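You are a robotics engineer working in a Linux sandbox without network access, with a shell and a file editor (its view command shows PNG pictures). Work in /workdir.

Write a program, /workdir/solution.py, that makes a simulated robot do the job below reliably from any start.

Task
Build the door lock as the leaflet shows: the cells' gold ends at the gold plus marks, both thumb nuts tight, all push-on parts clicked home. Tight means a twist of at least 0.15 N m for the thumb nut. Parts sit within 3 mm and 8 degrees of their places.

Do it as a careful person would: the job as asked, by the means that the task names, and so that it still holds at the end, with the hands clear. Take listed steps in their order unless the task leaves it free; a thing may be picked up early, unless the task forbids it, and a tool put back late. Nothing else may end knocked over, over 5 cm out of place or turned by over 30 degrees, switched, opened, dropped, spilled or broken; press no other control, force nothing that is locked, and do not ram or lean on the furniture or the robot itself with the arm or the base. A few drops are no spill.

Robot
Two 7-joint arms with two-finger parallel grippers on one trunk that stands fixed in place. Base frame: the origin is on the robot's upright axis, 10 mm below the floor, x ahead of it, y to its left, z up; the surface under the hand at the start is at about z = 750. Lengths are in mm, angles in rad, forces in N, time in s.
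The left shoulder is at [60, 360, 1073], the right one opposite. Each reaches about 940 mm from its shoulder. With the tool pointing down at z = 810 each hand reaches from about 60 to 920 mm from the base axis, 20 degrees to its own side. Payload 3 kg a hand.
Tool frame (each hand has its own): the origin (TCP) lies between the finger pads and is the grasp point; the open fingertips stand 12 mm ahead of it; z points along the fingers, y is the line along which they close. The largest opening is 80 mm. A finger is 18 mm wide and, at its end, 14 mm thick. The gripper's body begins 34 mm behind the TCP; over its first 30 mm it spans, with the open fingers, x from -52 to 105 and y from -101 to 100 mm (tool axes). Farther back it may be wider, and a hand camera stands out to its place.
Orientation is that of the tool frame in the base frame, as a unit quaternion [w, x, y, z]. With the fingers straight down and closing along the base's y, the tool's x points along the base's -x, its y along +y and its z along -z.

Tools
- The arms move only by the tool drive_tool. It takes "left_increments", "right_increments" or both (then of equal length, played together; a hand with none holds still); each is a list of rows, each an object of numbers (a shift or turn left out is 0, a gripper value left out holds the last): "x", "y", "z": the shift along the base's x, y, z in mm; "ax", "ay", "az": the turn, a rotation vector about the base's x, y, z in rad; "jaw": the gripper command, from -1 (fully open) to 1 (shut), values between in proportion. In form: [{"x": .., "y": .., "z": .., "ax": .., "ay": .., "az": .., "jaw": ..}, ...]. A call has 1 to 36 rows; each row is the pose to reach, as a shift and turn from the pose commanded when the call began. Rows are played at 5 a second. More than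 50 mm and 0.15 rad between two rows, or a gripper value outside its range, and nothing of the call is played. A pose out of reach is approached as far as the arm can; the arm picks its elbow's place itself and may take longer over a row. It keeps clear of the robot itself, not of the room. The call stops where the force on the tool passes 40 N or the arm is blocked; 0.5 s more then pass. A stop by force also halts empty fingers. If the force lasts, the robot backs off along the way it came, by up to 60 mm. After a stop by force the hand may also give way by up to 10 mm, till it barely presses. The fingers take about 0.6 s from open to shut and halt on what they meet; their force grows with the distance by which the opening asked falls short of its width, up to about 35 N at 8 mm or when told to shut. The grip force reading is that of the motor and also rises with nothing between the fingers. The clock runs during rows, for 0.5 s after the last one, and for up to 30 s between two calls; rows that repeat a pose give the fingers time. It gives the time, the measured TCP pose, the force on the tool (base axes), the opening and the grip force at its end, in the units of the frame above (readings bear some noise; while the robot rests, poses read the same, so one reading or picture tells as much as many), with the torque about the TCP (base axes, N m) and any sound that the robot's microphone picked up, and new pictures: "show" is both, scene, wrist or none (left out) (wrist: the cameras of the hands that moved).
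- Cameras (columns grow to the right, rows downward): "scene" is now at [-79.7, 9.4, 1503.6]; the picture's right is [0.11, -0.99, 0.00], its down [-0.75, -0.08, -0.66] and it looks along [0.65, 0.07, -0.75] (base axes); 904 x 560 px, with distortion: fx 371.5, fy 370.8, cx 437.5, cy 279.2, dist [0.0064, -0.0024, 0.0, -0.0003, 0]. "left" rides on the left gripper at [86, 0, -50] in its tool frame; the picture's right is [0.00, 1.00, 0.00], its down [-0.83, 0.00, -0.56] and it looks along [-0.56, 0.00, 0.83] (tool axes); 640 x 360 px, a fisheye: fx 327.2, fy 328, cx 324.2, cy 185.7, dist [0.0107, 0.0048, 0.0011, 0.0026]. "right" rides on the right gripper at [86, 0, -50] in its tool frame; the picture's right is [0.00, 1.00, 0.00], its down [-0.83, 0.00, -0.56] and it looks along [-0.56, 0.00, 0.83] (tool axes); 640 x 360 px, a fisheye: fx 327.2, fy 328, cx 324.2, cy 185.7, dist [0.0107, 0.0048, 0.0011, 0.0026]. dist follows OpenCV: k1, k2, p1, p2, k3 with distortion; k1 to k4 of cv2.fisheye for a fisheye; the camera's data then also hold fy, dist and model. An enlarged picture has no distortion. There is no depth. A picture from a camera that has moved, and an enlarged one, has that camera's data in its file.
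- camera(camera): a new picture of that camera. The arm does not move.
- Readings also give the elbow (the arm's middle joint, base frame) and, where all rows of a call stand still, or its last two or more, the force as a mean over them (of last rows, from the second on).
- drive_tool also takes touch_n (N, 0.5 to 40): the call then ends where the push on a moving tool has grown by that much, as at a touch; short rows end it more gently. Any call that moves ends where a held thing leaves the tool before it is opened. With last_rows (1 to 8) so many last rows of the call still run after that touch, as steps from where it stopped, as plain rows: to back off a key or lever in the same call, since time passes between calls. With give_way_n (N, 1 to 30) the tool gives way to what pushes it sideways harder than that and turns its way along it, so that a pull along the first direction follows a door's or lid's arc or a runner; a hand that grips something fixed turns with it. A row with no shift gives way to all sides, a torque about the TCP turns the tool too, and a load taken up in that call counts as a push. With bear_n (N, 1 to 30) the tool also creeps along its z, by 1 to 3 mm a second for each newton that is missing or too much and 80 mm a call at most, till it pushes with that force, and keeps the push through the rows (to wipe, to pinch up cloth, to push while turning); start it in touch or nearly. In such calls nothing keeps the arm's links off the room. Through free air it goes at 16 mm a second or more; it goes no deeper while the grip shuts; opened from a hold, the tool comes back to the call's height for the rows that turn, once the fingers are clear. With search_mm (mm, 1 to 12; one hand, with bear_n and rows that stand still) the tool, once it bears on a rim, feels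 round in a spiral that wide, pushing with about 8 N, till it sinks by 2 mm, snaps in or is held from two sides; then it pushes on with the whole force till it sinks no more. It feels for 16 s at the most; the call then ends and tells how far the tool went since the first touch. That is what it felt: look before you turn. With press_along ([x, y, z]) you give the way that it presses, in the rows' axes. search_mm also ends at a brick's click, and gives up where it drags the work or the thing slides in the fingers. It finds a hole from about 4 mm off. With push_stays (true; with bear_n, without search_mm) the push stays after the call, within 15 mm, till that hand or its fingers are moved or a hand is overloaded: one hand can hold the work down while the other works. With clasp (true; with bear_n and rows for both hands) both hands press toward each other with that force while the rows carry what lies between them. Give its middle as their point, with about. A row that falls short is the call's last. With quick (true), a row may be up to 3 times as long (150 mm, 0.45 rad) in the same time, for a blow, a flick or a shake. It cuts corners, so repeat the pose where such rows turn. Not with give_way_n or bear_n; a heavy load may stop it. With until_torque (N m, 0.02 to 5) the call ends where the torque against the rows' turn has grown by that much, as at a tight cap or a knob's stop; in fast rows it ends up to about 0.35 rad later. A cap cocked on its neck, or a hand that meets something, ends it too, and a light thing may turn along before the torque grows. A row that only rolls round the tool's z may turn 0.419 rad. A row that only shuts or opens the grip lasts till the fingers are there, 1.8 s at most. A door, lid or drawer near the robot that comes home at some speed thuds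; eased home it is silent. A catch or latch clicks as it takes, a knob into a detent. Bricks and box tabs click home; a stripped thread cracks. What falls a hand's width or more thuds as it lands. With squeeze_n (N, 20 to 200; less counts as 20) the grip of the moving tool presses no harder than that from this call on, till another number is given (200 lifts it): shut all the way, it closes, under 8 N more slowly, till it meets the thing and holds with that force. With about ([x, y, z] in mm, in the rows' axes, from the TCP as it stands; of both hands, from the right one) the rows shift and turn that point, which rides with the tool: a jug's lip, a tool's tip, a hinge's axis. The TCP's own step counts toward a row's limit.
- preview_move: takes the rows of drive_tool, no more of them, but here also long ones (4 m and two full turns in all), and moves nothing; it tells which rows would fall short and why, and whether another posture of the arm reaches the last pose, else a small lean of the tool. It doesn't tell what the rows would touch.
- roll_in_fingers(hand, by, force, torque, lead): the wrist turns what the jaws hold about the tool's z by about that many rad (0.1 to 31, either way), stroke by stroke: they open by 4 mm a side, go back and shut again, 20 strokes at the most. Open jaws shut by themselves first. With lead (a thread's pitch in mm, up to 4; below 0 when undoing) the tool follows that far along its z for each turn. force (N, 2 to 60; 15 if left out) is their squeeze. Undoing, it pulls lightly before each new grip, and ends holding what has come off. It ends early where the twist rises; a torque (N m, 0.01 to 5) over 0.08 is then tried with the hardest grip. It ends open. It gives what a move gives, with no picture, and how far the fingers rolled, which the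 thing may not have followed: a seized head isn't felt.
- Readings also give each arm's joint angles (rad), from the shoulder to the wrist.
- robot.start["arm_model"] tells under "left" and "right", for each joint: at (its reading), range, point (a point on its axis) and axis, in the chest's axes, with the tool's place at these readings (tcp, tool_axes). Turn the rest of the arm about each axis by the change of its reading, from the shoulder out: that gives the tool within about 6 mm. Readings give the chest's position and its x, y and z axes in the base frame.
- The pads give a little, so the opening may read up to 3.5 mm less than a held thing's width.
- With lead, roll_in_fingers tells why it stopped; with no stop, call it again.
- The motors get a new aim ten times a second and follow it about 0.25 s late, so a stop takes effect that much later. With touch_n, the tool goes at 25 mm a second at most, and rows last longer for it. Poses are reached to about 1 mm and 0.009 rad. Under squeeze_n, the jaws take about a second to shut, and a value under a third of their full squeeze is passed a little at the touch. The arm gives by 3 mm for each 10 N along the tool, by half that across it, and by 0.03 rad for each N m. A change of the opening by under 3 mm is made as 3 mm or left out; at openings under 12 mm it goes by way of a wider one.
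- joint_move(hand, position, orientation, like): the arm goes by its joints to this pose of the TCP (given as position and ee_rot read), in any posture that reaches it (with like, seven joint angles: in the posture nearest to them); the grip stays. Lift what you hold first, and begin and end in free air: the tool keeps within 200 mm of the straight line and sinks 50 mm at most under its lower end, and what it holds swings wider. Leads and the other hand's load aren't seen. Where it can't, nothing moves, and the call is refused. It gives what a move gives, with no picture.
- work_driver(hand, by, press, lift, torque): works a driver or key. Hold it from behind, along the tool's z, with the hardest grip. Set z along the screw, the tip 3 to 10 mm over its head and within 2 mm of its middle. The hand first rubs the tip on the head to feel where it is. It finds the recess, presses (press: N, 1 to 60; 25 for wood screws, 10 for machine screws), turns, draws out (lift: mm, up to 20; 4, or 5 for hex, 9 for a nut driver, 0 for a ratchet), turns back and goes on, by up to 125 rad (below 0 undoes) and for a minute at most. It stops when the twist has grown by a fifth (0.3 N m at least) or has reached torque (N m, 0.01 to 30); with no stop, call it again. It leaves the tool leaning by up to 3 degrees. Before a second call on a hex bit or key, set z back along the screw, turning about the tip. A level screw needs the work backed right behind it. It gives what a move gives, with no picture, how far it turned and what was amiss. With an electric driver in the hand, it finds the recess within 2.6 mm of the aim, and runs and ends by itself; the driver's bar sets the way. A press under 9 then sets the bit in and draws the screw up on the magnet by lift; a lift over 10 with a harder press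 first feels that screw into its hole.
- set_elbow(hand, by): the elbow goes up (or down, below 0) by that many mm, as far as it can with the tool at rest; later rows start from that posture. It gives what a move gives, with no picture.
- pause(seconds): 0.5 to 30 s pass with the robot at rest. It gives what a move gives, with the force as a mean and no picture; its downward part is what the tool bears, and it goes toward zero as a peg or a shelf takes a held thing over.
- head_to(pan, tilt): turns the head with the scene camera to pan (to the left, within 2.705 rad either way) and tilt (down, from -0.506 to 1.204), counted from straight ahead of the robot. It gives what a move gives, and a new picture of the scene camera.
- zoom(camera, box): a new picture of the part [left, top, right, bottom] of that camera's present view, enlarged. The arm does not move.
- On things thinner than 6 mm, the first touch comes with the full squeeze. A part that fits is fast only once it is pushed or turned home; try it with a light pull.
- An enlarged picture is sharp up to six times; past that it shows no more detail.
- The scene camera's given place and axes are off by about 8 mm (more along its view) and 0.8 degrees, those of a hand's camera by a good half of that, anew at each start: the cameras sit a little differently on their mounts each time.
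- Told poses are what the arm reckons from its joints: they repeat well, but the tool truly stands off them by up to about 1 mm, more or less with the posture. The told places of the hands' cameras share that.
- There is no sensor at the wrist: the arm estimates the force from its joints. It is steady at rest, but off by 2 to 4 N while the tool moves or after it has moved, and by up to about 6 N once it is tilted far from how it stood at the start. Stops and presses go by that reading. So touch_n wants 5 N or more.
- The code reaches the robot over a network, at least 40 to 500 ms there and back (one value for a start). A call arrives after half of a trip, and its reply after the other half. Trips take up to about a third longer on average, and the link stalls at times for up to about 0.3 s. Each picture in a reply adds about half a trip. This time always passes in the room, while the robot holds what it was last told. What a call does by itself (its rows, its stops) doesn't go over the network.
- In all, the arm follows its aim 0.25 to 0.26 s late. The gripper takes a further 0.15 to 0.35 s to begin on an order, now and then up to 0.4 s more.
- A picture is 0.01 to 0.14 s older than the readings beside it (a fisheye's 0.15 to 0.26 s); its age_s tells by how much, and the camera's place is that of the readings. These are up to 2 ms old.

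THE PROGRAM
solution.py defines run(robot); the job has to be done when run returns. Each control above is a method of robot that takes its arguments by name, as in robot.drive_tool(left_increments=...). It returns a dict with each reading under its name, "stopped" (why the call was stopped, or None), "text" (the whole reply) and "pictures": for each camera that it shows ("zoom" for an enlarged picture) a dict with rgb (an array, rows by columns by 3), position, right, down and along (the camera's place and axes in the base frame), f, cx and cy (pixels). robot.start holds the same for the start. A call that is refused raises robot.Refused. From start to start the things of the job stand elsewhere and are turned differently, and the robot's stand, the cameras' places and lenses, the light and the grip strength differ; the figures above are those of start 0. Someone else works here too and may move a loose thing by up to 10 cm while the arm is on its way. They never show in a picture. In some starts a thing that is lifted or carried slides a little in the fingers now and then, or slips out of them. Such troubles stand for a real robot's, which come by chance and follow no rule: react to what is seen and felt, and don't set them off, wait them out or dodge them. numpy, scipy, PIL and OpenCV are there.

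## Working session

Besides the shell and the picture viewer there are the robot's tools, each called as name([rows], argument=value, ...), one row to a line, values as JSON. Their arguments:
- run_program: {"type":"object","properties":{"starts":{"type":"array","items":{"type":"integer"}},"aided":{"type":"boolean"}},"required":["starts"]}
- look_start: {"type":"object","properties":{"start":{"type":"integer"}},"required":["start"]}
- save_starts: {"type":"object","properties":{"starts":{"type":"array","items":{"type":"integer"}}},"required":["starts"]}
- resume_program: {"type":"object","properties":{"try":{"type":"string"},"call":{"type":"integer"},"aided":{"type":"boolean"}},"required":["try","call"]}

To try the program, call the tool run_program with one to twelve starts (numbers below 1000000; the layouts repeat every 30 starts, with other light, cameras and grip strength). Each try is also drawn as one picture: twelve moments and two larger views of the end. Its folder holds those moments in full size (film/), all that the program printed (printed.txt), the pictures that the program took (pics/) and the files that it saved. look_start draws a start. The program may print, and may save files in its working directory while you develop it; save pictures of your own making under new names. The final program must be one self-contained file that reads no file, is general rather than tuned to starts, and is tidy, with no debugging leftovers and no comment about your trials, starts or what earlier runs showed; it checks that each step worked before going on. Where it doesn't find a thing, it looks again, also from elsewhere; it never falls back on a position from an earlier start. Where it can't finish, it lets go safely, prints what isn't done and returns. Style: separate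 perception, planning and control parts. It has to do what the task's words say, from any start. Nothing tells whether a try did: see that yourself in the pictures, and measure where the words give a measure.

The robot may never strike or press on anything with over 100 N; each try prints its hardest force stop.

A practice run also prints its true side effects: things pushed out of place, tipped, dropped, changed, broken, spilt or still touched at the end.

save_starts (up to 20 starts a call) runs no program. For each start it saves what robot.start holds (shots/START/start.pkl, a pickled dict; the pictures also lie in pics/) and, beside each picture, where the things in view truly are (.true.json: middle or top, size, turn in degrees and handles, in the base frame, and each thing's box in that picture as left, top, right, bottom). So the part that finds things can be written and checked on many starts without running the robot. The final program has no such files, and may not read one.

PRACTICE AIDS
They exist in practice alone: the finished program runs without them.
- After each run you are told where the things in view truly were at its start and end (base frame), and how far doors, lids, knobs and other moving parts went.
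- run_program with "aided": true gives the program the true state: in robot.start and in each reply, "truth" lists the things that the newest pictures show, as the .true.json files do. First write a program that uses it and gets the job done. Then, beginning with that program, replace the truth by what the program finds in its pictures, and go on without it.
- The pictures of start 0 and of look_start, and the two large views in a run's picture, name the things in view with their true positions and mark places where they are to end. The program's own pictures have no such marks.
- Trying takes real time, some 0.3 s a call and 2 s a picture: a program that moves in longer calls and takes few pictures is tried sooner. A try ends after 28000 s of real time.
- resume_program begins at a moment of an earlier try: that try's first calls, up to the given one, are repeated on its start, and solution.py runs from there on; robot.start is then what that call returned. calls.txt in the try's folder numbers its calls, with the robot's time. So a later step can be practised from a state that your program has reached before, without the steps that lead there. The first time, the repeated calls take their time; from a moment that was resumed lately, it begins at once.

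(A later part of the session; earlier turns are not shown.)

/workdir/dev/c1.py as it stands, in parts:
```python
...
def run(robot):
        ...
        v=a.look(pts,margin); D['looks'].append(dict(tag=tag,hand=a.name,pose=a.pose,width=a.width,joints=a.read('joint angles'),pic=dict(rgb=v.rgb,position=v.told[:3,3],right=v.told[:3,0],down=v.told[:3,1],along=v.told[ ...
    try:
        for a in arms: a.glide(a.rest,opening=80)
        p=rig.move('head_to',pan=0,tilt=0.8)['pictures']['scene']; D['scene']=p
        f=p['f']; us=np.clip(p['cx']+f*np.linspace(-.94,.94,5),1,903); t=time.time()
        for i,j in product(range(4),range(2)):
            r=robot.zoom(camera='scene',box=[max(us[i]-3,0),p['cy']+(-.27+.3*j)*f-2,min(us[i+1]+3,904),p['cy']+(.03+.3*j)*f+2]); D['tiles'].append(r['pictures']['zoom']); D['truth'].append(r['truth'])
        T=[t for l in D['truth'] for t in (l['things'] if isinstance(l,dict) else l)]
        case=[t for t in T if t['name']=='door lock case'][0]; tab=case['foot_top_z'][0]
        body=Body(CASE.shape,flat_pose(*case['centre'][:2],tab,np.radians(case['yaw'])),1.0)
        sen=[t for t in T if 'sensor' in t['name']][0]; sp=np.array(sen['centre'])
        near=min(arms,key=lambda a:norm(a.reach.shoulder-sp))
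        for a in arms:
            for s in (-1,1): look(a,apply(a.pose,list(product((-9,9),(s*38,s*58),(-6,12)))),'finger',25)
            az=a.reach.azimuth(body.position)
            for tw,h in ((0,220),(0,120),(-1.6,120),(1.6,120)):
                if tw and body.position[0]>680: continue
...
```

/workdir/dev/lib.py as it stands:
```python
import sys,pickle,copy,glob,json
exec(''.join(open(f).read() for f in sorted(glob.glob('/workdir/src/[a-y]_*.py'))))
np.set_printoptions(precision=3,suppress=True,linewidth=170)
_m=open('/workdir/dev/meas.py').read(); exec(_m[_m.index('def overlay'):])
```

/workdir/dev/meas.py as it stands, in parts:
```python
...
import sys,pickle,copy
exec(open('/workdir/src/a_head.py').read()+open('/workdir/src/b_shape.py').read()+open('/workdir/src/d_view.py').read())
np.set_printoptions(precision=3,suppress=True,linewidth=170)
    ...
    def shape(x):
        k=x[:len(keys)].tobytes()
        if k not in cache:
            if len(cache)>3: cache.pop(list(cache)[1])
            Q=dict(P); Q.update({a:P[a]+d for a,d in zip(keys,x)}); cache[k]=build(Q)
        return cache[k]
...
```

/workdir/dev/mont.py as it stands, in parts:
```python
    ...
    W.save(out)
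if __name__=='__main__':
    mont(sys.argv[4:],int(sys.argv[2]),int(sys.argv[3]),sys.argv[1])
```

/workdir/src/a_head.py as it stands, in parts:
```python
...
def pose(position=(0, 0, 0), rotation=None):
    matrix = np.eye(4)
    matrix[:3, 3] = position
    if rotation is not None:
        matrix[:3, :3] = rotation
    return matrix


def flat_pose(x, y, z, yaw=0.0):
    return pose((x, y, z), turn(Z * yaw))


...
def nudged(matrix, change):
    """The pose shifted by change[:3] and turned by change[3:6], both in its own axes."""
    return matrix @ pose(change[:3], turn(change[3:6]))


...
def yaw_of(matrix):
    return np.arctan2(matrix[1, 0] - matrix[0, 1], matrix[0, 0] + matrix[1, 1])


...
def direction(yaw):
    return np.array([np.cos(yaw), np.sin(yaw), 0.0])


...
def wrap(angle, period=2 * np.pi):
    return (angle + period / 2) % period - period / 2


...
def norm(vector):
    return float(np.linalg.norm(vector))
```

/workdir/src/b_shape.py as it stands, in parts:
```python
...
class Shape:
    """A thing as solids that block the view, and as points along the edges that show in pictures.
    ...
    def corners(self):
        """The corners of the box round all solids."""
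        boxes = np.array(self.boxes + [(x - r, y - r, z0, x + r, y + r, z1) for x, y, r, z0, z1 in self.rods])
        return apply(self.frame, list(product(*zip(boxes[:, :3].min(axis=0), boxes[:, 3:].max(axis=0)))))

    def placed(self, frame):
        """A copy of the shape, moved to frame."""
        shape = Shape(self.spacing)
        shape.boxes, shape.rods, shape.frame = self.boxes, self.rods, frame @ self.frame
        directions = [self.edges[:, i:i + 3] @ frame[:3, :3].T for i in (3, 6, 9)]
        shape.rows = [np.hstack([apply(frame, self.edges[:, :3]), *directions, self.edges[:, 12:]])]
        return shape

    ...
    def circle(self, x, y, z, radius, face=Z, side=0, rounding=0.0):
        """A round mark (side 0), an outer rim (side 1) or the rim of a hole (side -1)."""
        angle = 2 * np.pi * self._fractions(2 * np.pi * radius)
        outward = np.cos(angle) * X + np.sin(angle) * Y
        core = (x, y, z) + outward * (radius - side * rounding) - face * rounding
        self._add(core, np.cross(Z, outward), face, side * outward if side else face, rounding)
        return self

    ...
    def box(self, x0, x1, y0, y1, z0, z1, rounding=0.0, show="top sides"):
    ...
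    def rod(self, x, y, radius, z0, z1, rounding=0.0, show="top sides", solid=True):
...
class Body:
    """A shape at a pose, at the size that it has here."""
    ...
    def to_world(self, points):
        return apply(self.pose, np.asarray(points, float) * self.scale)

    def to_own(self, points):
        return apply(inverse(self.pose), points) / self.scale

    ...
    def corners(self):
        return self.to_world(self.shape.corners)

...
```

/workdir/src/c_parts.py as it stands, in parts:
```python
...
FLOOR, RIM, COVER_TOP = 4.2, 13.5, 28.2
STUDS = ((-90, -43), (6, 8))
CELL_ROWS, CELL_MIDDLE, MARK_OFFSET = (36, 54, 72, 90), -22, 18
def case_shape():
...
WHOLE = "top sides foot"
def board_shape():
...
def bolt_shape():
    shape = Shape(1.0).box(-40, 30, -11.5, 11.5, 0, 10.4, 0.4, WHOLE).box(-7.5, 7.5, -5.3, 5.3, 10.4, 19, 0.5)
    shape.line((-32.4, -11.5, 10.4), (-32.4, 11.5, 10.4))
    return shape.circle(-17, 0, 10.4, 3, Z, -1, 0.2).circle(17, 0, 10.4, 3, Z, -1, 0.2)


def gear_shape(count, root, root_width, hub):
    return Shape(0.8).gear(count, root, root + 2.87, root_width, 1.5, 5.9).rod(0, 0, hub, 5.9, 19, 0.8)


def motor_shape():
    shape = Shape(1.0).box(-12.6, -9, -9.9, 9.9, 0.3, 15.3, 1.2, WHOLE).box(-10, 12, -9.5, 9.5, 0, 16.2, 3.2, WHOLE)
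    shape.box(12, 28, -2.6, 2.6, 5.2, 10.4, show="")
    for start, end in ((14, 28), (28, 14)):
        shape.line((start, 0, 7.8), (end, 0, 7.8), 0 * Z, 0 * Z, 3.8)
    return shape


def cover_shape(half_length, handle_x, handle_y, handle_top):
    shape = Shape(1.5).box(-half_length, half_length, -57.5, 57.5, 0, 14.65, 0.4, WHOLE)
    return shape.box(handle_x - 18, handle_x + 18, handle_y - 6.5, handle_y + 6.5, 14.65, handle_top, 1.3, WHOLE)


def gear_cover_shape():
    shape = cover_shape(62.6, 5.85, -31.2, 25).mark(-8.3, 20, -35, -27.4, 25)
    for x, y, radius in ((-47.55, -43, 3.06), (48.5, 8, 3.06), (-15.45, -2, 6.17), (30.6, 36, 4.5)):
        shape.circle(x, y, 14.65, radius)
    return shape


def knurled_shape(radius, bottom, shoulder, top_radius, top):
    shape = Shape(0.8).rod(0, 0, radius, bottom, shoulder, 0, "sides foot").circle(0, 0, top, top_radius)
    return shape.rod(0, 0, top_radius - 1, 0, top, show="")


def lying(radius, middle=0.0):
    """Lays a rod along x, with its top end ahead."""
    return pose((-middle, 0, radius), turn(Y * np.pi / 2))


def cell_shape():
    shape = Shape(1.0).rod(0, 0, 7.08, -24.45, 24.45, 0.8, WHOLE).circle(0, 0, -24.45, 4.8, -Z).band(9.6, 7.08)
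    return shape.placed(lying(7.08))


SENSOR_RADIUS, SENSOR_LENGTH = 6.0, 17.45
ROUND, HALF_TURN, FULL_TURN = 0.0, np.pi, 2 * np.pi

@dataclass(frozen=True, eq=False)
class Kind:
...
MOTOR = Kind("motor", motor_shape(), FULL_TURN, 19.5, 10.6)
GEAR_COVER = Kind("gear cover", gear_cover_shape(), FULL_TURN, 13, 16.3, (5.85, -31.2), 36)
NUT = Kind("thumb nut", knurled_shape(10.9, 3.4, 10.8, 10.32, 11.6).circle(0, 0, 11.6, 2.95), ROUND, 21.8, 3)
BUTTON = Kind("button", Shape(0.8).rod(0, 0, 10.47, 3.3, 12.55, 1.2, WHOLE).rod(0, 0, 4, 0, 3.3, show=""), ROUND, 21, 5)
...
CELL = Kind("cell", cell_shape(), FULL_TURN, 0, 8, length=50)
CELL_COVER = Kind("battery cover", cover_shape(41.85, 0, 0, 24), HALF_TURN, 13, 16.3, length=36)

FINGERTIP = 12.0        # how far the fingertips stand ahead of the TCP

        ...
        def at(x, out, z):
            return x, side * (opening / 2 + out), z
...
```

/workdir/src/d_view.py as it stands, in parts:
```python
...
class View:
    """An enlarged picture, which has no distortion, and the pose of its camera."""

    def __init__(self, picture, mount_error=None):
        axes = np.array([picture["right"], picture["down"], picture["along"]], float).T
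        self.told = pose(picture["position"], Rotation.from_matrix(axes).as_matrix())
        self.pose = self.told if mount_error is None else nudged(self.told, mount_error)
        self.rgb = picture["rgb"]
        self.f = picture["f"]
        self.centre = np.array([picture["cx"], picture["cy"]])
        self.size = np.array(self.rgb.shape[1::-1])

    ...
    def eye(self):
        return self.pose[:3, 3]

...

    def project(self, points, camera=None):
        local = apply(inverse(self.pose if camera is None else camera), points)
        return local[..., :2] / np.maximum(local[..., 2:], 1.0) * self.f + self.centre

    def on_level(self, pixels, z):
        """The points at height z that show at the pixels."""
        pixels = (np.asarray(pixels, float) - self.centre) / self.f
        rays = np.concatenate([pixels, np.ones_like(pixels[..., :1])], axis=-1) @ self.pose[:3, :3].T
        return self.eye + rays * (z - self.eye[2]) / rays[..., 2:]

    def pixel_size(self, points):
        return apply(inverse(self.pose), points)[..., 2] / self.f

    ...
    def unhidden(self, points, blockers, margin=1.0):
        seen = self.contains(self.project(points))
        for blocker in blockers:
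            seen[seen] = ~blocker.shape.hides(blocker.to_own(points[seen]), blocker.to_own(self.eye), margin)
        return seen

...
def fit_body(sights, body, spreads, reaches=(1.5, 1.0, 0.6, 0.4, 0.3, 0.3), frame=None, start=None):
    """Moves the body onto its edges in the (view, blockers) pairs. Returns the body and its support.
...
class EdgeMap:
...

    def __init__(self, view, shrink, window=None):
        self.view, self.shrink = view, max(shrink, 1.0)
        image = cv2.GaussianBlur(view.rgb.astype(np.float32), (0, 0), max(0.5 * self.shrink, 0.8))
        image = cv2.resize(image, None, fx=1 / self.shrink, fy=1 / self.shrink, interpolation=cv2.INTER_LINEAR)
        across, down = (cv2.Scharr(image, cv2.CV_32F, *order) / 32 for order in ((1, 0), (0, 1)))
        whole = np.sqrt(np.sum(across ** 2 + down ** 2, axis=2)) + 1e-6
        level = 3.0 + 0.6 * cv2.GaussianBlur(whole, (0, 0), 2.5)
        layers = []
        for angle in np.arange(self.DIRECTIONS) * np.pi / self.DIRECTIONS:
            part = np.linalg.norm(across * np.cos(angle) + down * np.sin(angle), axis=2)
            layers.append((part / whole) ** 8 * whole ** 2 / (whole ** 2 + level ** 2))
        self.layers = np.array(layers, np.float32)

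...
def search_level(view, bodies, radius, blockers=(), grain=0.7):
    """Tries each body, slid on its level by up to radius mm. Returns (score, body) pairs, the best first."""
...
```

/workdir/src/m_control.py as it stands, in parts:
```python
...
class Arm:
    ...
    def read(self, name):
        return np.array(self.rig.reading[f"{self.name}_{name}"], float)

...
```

View /tmp/a.png

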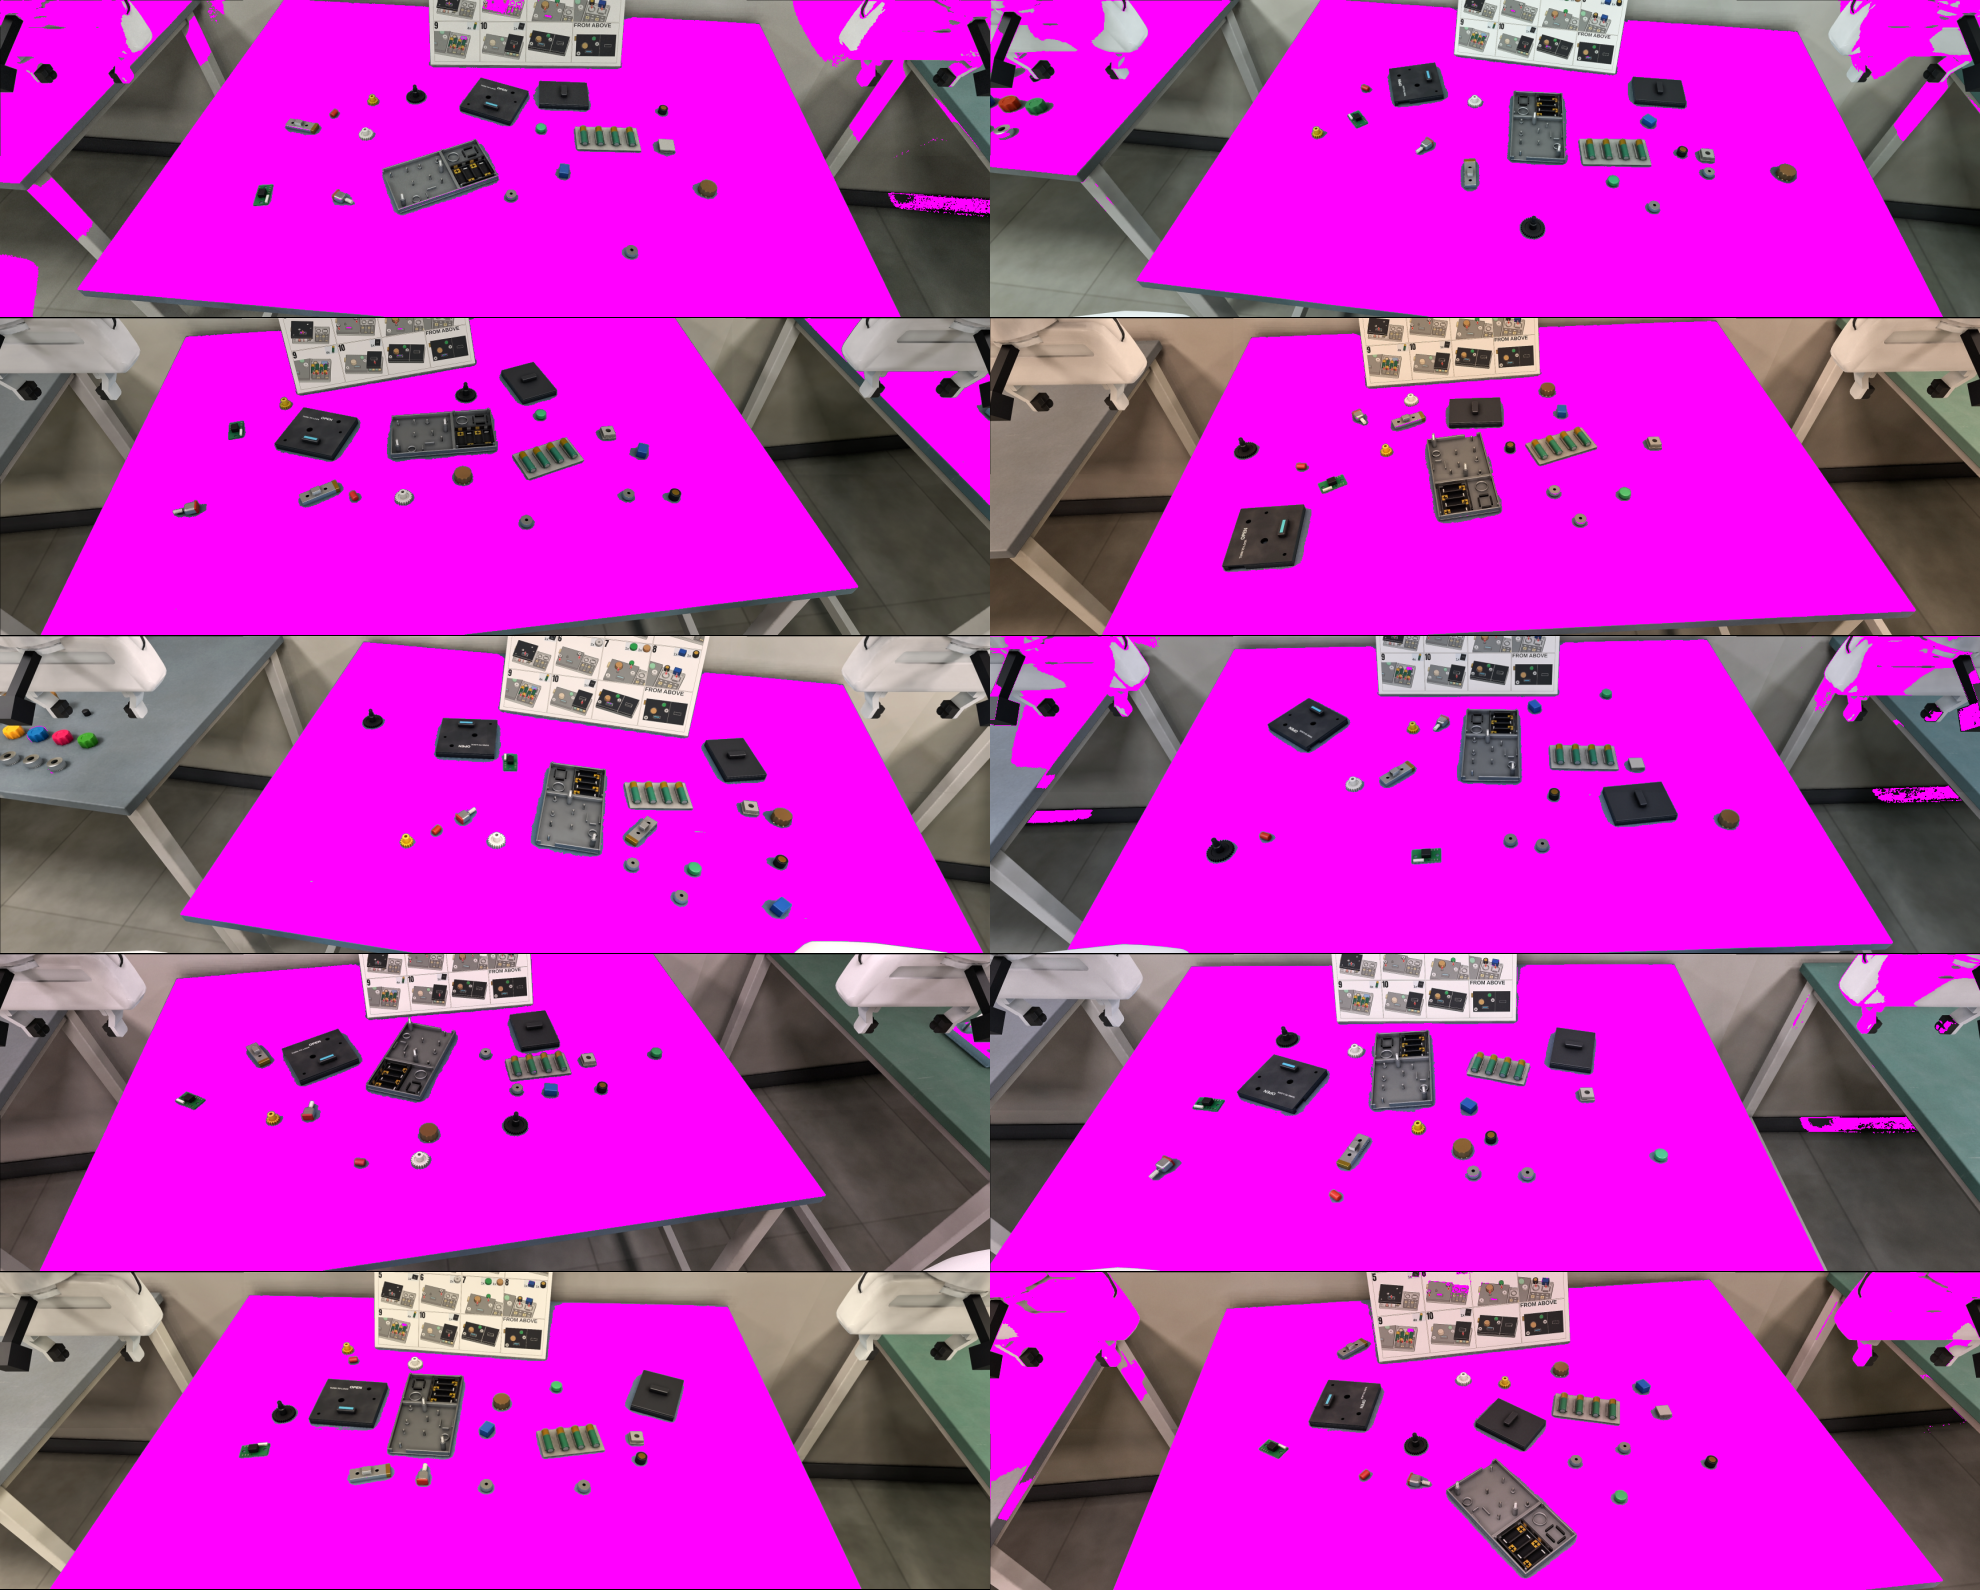

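```bash
cd /workdir && python - <<'E'
s=open('/workdir/src/c_parts.py').read()
i=s.index('@dataclass(frozen=True, eq=False)'); j=s.index('FINGERTIP =')
new='''def ring(radius, z, count=6):
    return [radius * direction(2 * np.pi * k / count) + Z * z for k in range(count)]


def grid(xs, ys, z):
    return list(product(xs, ys, [z]))


@dataclass(frozen=True, eq=False)
class Kind:
    name: str
    shape: Shape
    symmetry: float             # the turn after which it fits its seat again
    patches: dict               # places on its upper side, by their colour
    width: float                # between the fingers when they close along its y; 0 where they may not
    length: float               # the same along its x
    tips: float                 # height of the fingertips in those grips
    hold: tuple = (0, 0)        # where those grips are
    teeth: int = 0

    @property
    def repeat(self):
        """The turn after which it looks the same again."""
        return FULL_TURN / self.teeth if self.teeth else self.symmetry


CASE = Kind("case", case_shape(), FULL_TURN,
            {"grey": grid((-80, -45, -10), (-15, 20), FLOOR), "black": grid(CELL_ROWS, (-28, -16), FLOOR)},
            width=9.8, length=9.8, tips=17, hold=STUDS[1])
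BOARD = Kind("circuit board", board_shape(), FULL_TURN,
             {"green": grid((-22, -13, 13, 22), (6,), 2) + grid((13, 22), (-6,), 2),
              "black": ring(4, 12.5), "white": grid((-18, -13), (-10.8,), 6.15)},
             width=14, length=15, tips=7.4)
BOLT = Kind("deadbolt", bolt_shape(), FULL_TURN,
            {"grey": grid((-26, 25), (-7, 0, 7), 10.4), "gold": grid((-36,), (-7, 0, 7), 10.4)},
            width=10.6, length=15, tips=12)
YELLOW_GEAR = Kind("yellow gear", gear_shape(16, 8.7, 2.9, 6.2).circle(0, 0, 19, 2.92, Z, -1), ROUND,
                   {"gold": ring(4.6, 19) + ring(7.5, 5.9)}, width=12.4, length=12.4, tips=12, teeth=16)
WHITE_GEAR = Kind("white gear", gear_shape(22, 12.9, 3.15, 6.7).circle(0, 0, 19, 2.92, Z, -1), ROUND,
                  {"white": ring(5, 19) + ring(10.5, 5.9)}, width=13.4, length=13.4, tips=12, teeth=22)
BLACK_GEAR = Kind("black gear", gear_shape(32, 19.4, 3.45, 6.7).rod(0, 0, 5.5, 19, 26, 0.3).rod(0, 0, 3.9, 26, 36.65, 1.2),
                  ROUND, {"black": ring(10, 5.9) + ring(17, 5.9)}, width=13.4, length=13.4, tips=12, teeth=32)
SENSOR = Kind("sensor", Shape(0.8).rod(0, 0, SENSOR_RADIUS, 0, SENSOR_LENGTH, 1.5, WHOLE), ROUND,
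              {"red": ring(3, SENSOR_LENGTH)}, width=12, length=12, tips=10.7)
LYING_SENSOR = Kind("lying sensor", SENSOR.shape.placed(lying(SENSOR_RADIUS, SENSOR_LENGTH / 2)), HALF_TURN,
                    {"red": grid((-5, 0, 5), (-1, 1), 12)}, width=12, length=0, tips=2)
MOTOR = Kind("motor", motor_shape(), FULL_TURN,
             {"grey": grid((-4, 6), (-4, 4), 16.2), "red": grid((-11,), (-5, 0, 5), 15.3), "white": grid((19, 24), (0,), 11)},
             width=19.5, length=0, tips=10.6)
GEAR_COVER = Kind("gear cover", gear_cover_shape(), FULL_TURN,
                  {"black": grid((0, 25, 50), (-10, 20, 48), 14.65), "blue": grid((-3, 6, 15), (-31.2,), 25)},
                  width=13, length=36, tips=16.3, hold=(5.85, -31.2))
NUT = Kind("thumb nut", knurled_shape(10.9, 3.4, 10.8, 10.32, 11.6).circle(0, 0, 11.6, 2.95), ROUND,
           {"grey": ring(7, 11.6)}, width=21.8, length=21.8, tips=3)
BUTTON = Kind("button", Shape(0.8).rod(0, 0, 10.47, 3.3, 12.55, 1.2, WHOLE).rod(0, 0, 4, 0, 3.3, show=""), ROUND,
              {"green": ring(7, 12.55)}, width=21, length=21, tips=5)
KNOB = Kind("knob", knurled_shape(16.9, 1, 15, 15.7, 16.05), ROUND,
            {"gold": ring(12, 16.05) + ring(4, 16.05)}, width=33.8, length=33.8, tips=5)
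RELAY = Kind("relay", Shape(0.8).box(-12.25, 12.25, -9.2, 9.2, 0, 17.4, 1.0, WHOLE), HALF_TURN,
             {"blue": grid((-9, 0, 9), (-6, 6), 17.4)}, width=18.4, length=24.5, tips=11)
BUZZER = Kind("buzzer", Shape(0.8).rod(0, 0, 9.9, 0, 15.9, 1.2, WHOLE).circle(0, 0, 15.9, 6.46), ROUND,
              {"black": ring(8.2, 15.9), "gold": ring(3.5, 15.9)}, width=19.8, length=19.8, tips=11)
CELL = Kind("cell", cell_shape(), FULL_TURN,
            {"green": grid((-19, -8, 3), (-1, 1), 14.2), "gold": grid((14, 20), (-1, 1), 14.2)}, width=0, length=50, tips=8)
CELL_COVER = Kind("battery cover", cover_shape(41.85, 0, 0, 24), HALF_TURN,
                  {"black": grid((-30, 0, 30), (-45, -25, 25, 45), 14.65) + grid((-10, 0, 10), (0,), 24)},
                  width=13, length=36, tips=16.3)

'''
open('/workdir/src/c_parts.py','w').write(s[:i]+new+s[j:])
s=open('/workdir/src/d_view.py').read()
s=s.replace("def __init__(self, view, shrink, window=None):","def __init__(self, view, shrink):")
s=s.replace('''        self.pose = self.told if mount_error is None else nudged(self.told, mount_error)
''','''        self.picture, self.mount_error = picture, mount_error
        self.pose = nudged(self.told, mount_error)
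''').replace("def __init__(self, picture, mount_error=None):","def __init__(self, picture, mount_error=np.zeros(6)):")
s=s.replace('''    def project(self, points, camera=None):''','''    def around(self, point, radius):
        """The part of the view within radius mm of the point."""
        middle, half = np.clip(self.project(point), 0, self.size), radius / self.pixel_size(point) + 8
        (left, top), (right, bottom) = np.clip([middle - half, middle + half], 0, self.size).astype(int)
        cx, cy = self.centre - (left, top)
        return View(dict(self.picture, rgb=self.rgb[top:bottom, left:right], cx=cx, cy=cy), self.mount_error)

    def project(self, points, camera=None):''')
open('/workdir/src/d_view.py','w').write(s)
E
cat > src/e_survey.py <<'E'
# Ranges of hue (degrees), saturation and brightness.
COLOURS = {"red": ((-25, 18), (0.45, 1), (0.25, 2)), "gold": ((14, 65), (0.36, 1), (0.2, 2)),
           "green": ((85, 178), (0.3, 1), (0.15, 2)), "blue": ((180, 250), (0.36, 1), (0.35, 2)),
           "black": ((-30, 330), (0, 0.45), (0, 0.42)), "grey": ((-30, 330), (0, 0.3), (0.25, 2)),
           "white": ((-30, 330), (0, 0.25), (0.72, 2))}


def has_colour(rgb, names):
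    """Which of the pixels, 0 to 1 with white at 1, have one of the named colours."""
    hsv = cv2.cvtColor(np.float32(rgb).reshape(1, -1, 3), cv2.COLOR_RGB2HSV).reshape(rgb.shape)
    hsv[..., 0] = (hsv[..., 0] + 30) % 360 - 30
    ranges = [np.transpose(COLOURS[name]) for name in names]
    return np.any([np.all((hsv >= low) & (hsv <= high), axis=-1) for low, high in ranges], axis=0)


def colour_match(view, kind, body, white, blockers=()):
    """The share of the kind's patches that show their colour where the body is."""
    shares = []
    for name, places in kind.patches.items():
        points = body.to_world(places)
        points = points[view.unhidden(points, blockers) & view.unhidden(points, [body], -0.5)]
        if len(points):
            shares.append(np.mean(has_colour(view.colours(view.project(points)) / white, [name])))
    return np.mean(shares) if shares else 0.0


@dataclass
class Sighting:
    kind: Kind
    body: Body
    support: float
    colour: float

    @property
    def merit(self):
        return self.support + 0.7 * self.colour


def spot(view, kind, guesses, radius, white, blockers=(), spreads=(3, 3, 1, 0.002, 0.002, 0.1)):
    """The best sighting of the kind, turned any way, within radius of one of the guessed bodies."""
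    size = guesses[0].radius
    view = view.around(guesses[0].middle, 1.1 * size + radius)
    grain = max(0.8, size / 35)
    count = int(kind.repeat * size / (4 * grain)) + 1
    turned = [guess.at(guess.pose @ flat_pose(0, 0, 0, kind.repeat * k / count)) for guess in guesses for k in range(count)]
    ranked = search_level(view, turned, radius, blockers, grain)[:12]
    ranked.sort(key=lambda found: -found[0] - 0.3 * colour_match(view, kind, found[1], white, blockers))
    sightings = []
    for _, body in ranked[:2]:
        body, share = fit_body([(view, blockers)], body, spreads, np.geomspace(1.5 * grain, 0.35, 6))
        sightings.append(Sighting(kind, body, share, colour_match(view, kind, body, white, blockers)))
    return max(sightings, key=lambda sighting: sighting.merit)


def stitch(pictures):
    """Joins enlarged pictures of one camera into one picture."""
    focal = pictures[0]["f"]
    spans = [(np.array([(0, 0), p["rgb"].shape[1::-1]]) - (p["cx"], p["cy"])) * focal / p["f"] for p in pictures]
    low, high = np.min(spans, axis=(0, 1)), np.max(spans, axis=(0, 1))
    size = tuple(int(length) for length in high - low)
    rgb = np.zeros((size[1], size[0], 3), np.uint8)
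    for picture, span in zip(pictures, spans):
        matrix = np.c_[np.eye(2) * focal / picture["f"], span[0] - low]
        cv2.warpAffine(picture["rgb"], matrix, size, rgb, borderMode=cv2.BORDER_TRANSPARENT)
    return dict(pictures[0], rgb=rgb, cx=-low[0], cy=-low[1])


def regions(mask, least=30):
    """The pixels of each connected region of the mask, the largest first."""
    _, labels, stats, _ = cv2.connectedComponentsWithStats(mask.astype(np.uint8), connectivity=4)
    found = [np.argwhere(labels[top:top + height, left:left + width] == label)[:, ::-1] + (left, top)
             for label, (left, top, width, height, area) in enumerate(stats) if label and area >= least]
    return sorted(found, key=len, reverse=True)


def hull_mask(pixels, shape):
    hull = cv2.convexHull(np.round(pixels).astype(np.int32))
    return cv2.fillConvexPoly(np.zeros(shape, np.uint8), hull, 1).astype(bool)


class Survey:
    """The table as the head's camera shows it: where it is bare, and what lies on it."""
    SHRINK = 2

    def __init__(self, view, level):
        self.view, self.level = view, level
        rgb = cv2.GaussianBlur(view.rgb, (0, 0), 1.2)[::self.SHRINK, ::self.SHRINK].astype(np.float32)
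        brightness = rgb.min(axis=2)
        self.white = np.median(rgb[brightness >= np.percentile(brightness, 97)], axis=0)
        self.rgb = rgb / self.white
        bare = self._bare(rgb)
        self.table = hull_mask(regions(cv2.erode(bare.astype(np.uint8), np.ones((7, 7))))[0], bare.shape)
        self.unexplained = self.table & ~bare
        self.leaflet = self._leaflet()

    @staticmethod
    def _bare(rgb):
        """The pixels that have the table's tone, which may change slowly across the picture."""
        red, green, blue = np.log(rgb + 12).transpose(2, 0, 1)
        tone = np.dstack([(red + green + blue) / 0.66, (blue - red) / 0.1, (2 * green - red - blue) / 0.1])
        height, width = red.shape
        usual = np.median(tone[height // 3:height * 3 // 4, width // 3:width * 2 // 3], axis=(0, 1))
        for limit in (1.5, 1.2, 1.0):
            bare = np.linalg.norm(tone - usual, axis=2) < limit
            sums = cv2.resize(np.dstack([tone * bare[..., None], bare]), None, fx=0.125, fy=0.125, interpolation=cv2.INTER_AREA)
            sums = cv2.resize(cv2.GaussianBlur(sums, (0, 0), 4), (width, height))
            usual = sums[..., :3] / (sums[..., 3:] + 1e-6)
        return np.linalg.norm(tone - usual, axis=2) < 1.0

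    def _on_table(self, pixels, height=0.0):
        return self.view.on_level(np.asarray(pixels) * self.SHRINK, self.level + height)

    def _leaflet(self):
        """A wall over the leaflet's lower edge, as a list of no or one body."""
        papers = regions(self.unexplained & has_colour(self.rgb, ["white"]), least=1500)
        if not papers:
            return []
        columns = np.unique(papers[0][:, 0])
        rim = np.array([(column, papers[0][papers[0][:, 0] == column, 1].max()) for column in columns])
        half = len(rim) // 2
        slope = np.median((rim[-half:, 1] - rim[:half, 1]) / (rim[-half:, 0] - rim[:half, 0]))
        line = slope * columns + np.median(rim[:, 1] - slope * columns)
        ends = np.c_[columns, line + 3][np.abs(rim[:, 1] - line) < 2][[0, -1]]
        above = papers[0][papers[0][:, 1] < np.interp(papers[0][:, 0], columns, line)]
        self._explain(np.vstack([above, ends]))
        left, right = self._on_table(ends)
        wall = Shape().box(0, 150, -3, norm(left - right) + 3, 0, 360, show="")
        return [Body(wall, flat_pose(*right, np.arctan2(right[0] - left[0], left[1] - right[1])))]

    def _explain(self, pixels):
        self.unexplained &= cv2.dilate(hull_mask(pixels, self.table.shape).astype(np.uint8), np.ones((5, 5))) == 0

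    def _outline(self, body):
        return self.view.project(body.to_world(body.shape.outline(body.to_own(self.view.eye))[0])) / self.SHRINK

    def _sightings(self, kind, scales):
        """The best sighting of the kind in each region that has its colours and is large enough."""
        mask = np.zeros(self.table.shape, np.uint8)
        mask[self.unexplained] = has_colour(self.rgb[self.unexplained], kind.patches)
        model = Body(kind.shape, np.eye(4), np.mean(scales))
        for region in regions(cv2.morphologyEx(mask, cv2.MORPH_CLOSE, np.ones((3, 3)))):
            points = self._on_table(region, model.middle[2])
            guess = pose((points.min(axis=0) + points.max(axis=0)) / 2 - model.middle * Z)
            outline = np.float32(self._outline(model.at(guess)))
            colours = self.rgb[region[:, 1], region[:, 0]]
            if len(region) < 0.3 * cv2.contourArea(cv2.convexHull(outline)):
                continue
            if not all(has_colour(colours, [name]).any() for name in kind.patches):
                continue
            surplus = cv2.minEnclosingCircle(np.float32(region))[1] - cv2.minEnclosingCircle(outline)[1]
            radius = abs(surplus) * self.SHRINK * self.view.pixel_size(guess[:3, 3]) + norm(model.middle[:2]) + 6
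            spreads = (5, 5, 0.1, 0.002, 0.002, 0.1, 0.01 + np.ptp(scales) / 4)
            yield spot(self.view, kind, [Body(kind.shape, guess, scale) for scale in scales], radius, self.white, (), spreads)

    def find(self, kinds, scales):
        """A sighting of each of the kinds that shows; a kind may be listed several times."""
        wanted, found = list(kinds), []
        sightings = [sighting for kind in dict.fromkeys(kinds) for sighting in self._sightings(kind, scales)]
        self.all = sightings
        for sighting in sorted(sightings, key=lambda s: -s.merit):
            outline = self._outline(sighting.body)
            free = np.mean(self.unexplained[hull_mask(outline, self.table.shape)])
            if sighting.kind in wanted and sighting.merit > 0.9 and free > 0.5:
                wanted.remove(sighting.kind)
                found.append(sighting)
                self._explain(outline)
        return found


E
cat > dev/t_survey.py <<'E'
exec(open('/workdir/dev/lib.py').read())
import time
NAMES={'door lock case':CASE,'steel deadbolt':BOLT,'black spindle gear':BLACK_GEAR,'white drive gear':WHITE_GEAR,'yellow worm gear':YELLOW_GEAR,'green circuit board':BOARD,'gear cover':GEAR_COVER,'penlight cell':CELL,'small motor':MOTOR,'red heat sensor':LYING_SENSOR,'thumb nut':NUT,'bronze knob':KNOB,'green push button':BUTTON,'blue radio module':RELAY,'buzzer':BUZZER,'battery cover':CELL_COVER}
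SMALL=[BOARD,BOLT,YELLOW_GEAR,WHITE_GEAR,BLACK_GEAR,LYING_SENSOR,SENSOR,MOTOR,NUT,NUT,BUTTON,KNOB,RELAY,BUZZER]+[CELL]*4
if __name__=='__main__':
  for f in sys.argv[1:]:
    D=pickle.load(open(f+'/data.pkl','rb')); t=time.time()
    S=Survey(View(stitch(D['tiles'])),740); t1=time.time()-t
    F=S.find([CASE],(0.94,1,1.06)); A=S.all; sc=F[0].body.scale; t2=time.time()-t
    for g in ([GEAR_COVER,CELL_COVER],SMALL): F+=S.find(g,(sc,)); A=A+S.all
    print(f,'scale',round(sc,3),'n',len(F),'t',round(t1,1),round(t2,1),round(time.time()-t,1),'leaflet',S.leaflet[0].corners[[0,2],:2].round().tolist(),'white',S.white)
    print('   low:',[(s.kind.name,round(float(s.support),2),round(float(s.colour),2)) for s in F if s.merit<1.35])
    print('   rej:',[(s.kind.name,round(float(s.support),2),round(float(s.colour),2),min(F,key=lambda q:norm(q.body.middle-s.body.middle)).kind.name) for s in A if s.merit>1.1 and not any(s is q for q in F)])
    T=D['truth'][0]; off=F[0].body.middle-T[0]['centre']; bad=[]
    for th in T:
        k=NAMES.get(th['name']); c=[s for s in F if s.kind is k]
        if k is None: continue
        if not c: bad.append((k.name,'missing')); continue
        s=min(c,key=lambda s:norm(s.body.middle-off-th['centre'])); d=norm((s.body.middle-off-th['centre'])[:2])
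        dy=np.degrees(wrap(yaw_of(s.body.pose)-np.radians(th['yaw']+(90 if k is CELL else 0)),k.symmetry)) if k.symmetry else 0
        if d>15 or abs(dy)>8: bad.append((k.name,round(d),round(dy)))
    print('   off',off.round(),'bad',bad)
E
OMP_NUM_THREADS=1 python dev/t_survey.py runs/023_start?
```

```text
runs/023_start0 scale 0.947 n 20 t 0.4 4.8 6.9 leaflet [[929.0, -303.0], [932.0, 159.0]] white [204. 203. 194.]
   low: []
   rej: [('battery cover', 0.71, 0.93, 'gear cover'), ('sensor', 0.46, 1.0, 'lying sensor'), ('thumb nut', 0.49, 1.0, 'motor'), ('thumb nut', 0.5, 1.0, 'white gear'), ('thumb nut', 0.54, 1.0, 'battery cover'), ('button', 0.62, 1.0, 'cell'), ('button', 0.57, 1.0, 'cell')]
   off [  9.   2. -10.] bad []
runs/023_start1 scale 0.95 n 20 t 0.4 5.1 7.0 leaflet [[894.0, -309.0], [971.0, 78.0]] white [220. 227. 223.]
   low: [('case', 0.52, 1.0)]
   rej: [('battery cover', 0.61, 1.0, 'gear cover'), ('sensor', 0.57, 1.0, 'lying sensor'), ('thumb nut', 0.76, 1.0, 'case'), ('thumb nut', 0.58, 1.0, 'white gear'), ('button', 0.57, 1.0, 'cell')]
   off [ 1. -6.  3.] bad []
runs/023_start2 scale 1.04 n 20 t 0.4 5.0 7.8 leaflet [[1013.0, 43.0], [890.0, 463.0]] white [197. 191. 188.]
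   low: [('case', 0.63, 1.0)]
   rej: [('battery cover', 0.65, 0.93, 'gear cover'), ('sensor', 0.51, 1.0, 'lying sensor'), ('sensor', 0.42, 1.0, 'motor'), ('thumb nut', 0.53, 1.0, 'deadbolt'), ('thumb nut', 0.59, 1.0, 'white gear'), ('thumb nut', 0.47, 1.0, 'motor'), ('button', 0.61, 0.83, 'cell'), ('button', 0.6, 0.83, 'cell')]
   off [19.  9. -2.] bad []
runs/023_start3 scale 1.01 n 20 t 0.4 5.1 7.5 leaflet [[966.0, -140.0], [914.0, 282.0]] white [238. 211. 187.]
   low: []
   rej: [('battery cover', 0.65, 0.93, 'gear cover'), ('sensor', 0.41, 1.0, 'lying sensor'), ('thumb nut', 0.53, 1.0, 'deadbolt'), ('thumb nut', 0.61, 0.83, 'motor'), ('thumb nut', 0.59, 1.0, 'white gear'), ('thumb nut', 0.66, 0.67, 'case'), ('button', 0.54, 1.0, 'circuit board'), ('button', 0.56, 0.83, 'cell'), ('button', 0.55, 0.83, 'cell')]
   off [-12.  -9.  -2.] bad []
runs/023_start4 scale 0.998 n 20 t 0.4 5.0 7.8 leaflet [[798.0, -436.0], [896.0, -10.0]] white [250. 235. 226.]
   low: [('case', 0.55, 1.0)]
   rej: [('gear cover', 0.41, 1.0, 'battery cover'), ('battery cover', 0.57, 1.0, 'gear cover'), ('lying sensor', 0.4, 1.0, 'motor'), ('sensor', 0.49, 1.0, 'lying sensor'), ('thumb nut', 0.42, 1.0, 'deadbolt'), ('thumb nut', 0.6, 1.0, 'white gear'), ('thumb nut', 0.43, 1.0, 'motor')]
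   off [-12. -10.   8.] bad [('black gear', 17, 0)]
runs/023_start5 scale 1.042 n 20 t 0.4 5.0 7.3 leaflet [[954.0, -178.0], [954.0, 262.0]] white [204. 202. 211.]
   low: []
   rej: [('battery cover', 0.63, 1.0, 'gear cover'), ('thumb nut', 0.57, 1.0, 'black gear'), ('thumb nut', 0.46, 1.0, 'deadbolt'), ('thumb nut', 0.55, 1.0, 'white gear'), ('thumb nut', 0.59, 1.0, 'motor'), ('button', 0.65, 0.67, 'cell')]
   off [ 16.  -5. -10.] bad []
runs/023_start6 scale 1.049 n 20 t 0.4 5.0 6.9 leaflet [[990.0, -98.0], [932.0, 308.0]] white [240. 221. 226.]
   low: [('motor', 0.6, 1.0)]
   rej: [('battery cover', 0.54, 1.0, 'gear cover'), ('lying sensor', 0.66, 1.0, 'motor'), ('thumb nut', 0.45, 1.0, 'white gear'), ('thumb nut', 0.83, 1.0, 'thumb nut'), ('button', 0.47, 1.0, 'cell')]
   off [-1.  5.  4.] bad []
runs/023_start7 scale 1.066 n 20 t 0.4 5.1 7.1 leaflet [[919.0, -77.0], [919.0, 355.0]] white [238. 227. 232.]
   low: [('motor', 0.62, 1.0)]
   rej: [('battery cover', 0.65, 1.0, 'gear cover'), ('thumb nut', 0.51, 1.0, 'white gear'), ('thumb nut', 0.45, 1.0, 'case'), ('button', 0.53, 0.83, 'cell'), ('button', 0.59, 1.0, 'cell')]
   off [17. -5.  4.] bad []
runs/023_start8 scale 1.043 n 20 t 0.4 5.5 7.5 leaflet [[847.0, -116.0], [891.0, 287.0]] white [247. 233. 210.]
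   low: []
   rej: [('battery cover', 0.61, 1.0, 'gear cover'), ('lying sensor', 0.53, 1.0, 'motor'), ('thumb nut', 0.45, 1.0, 'deadbolt'), ('thumb nut', 0.41, 1.0, 'white gear'), ('button', 0.42, 1.0, 'cell')]
   off [-16.  -9.   6.] bad []
runs/023_start9 scale 0.989 n 20 t 0.4 5.1 7.3 leaflet [[909.0, -209.0], [833.0, 238.0]] white [236. 207. 206.]
   low: [('motor', 0.57, 1.0)]
   rej: [('battery cover', 0.71, 1.0, 'gear cover'), ('sensor', 0.49, 1.0, 'lying sensor'), ('thumb nut', 0.58, 1.0, 'white gear'), ('thumb nut', 0.44, 1.0, 'case'), ('thumb nut', 0.43, 1.0, 'deadbolt'), ('button', 0.65, 0.67, 'cell')]
   off [-15.  -4.  -5.] bad []
```

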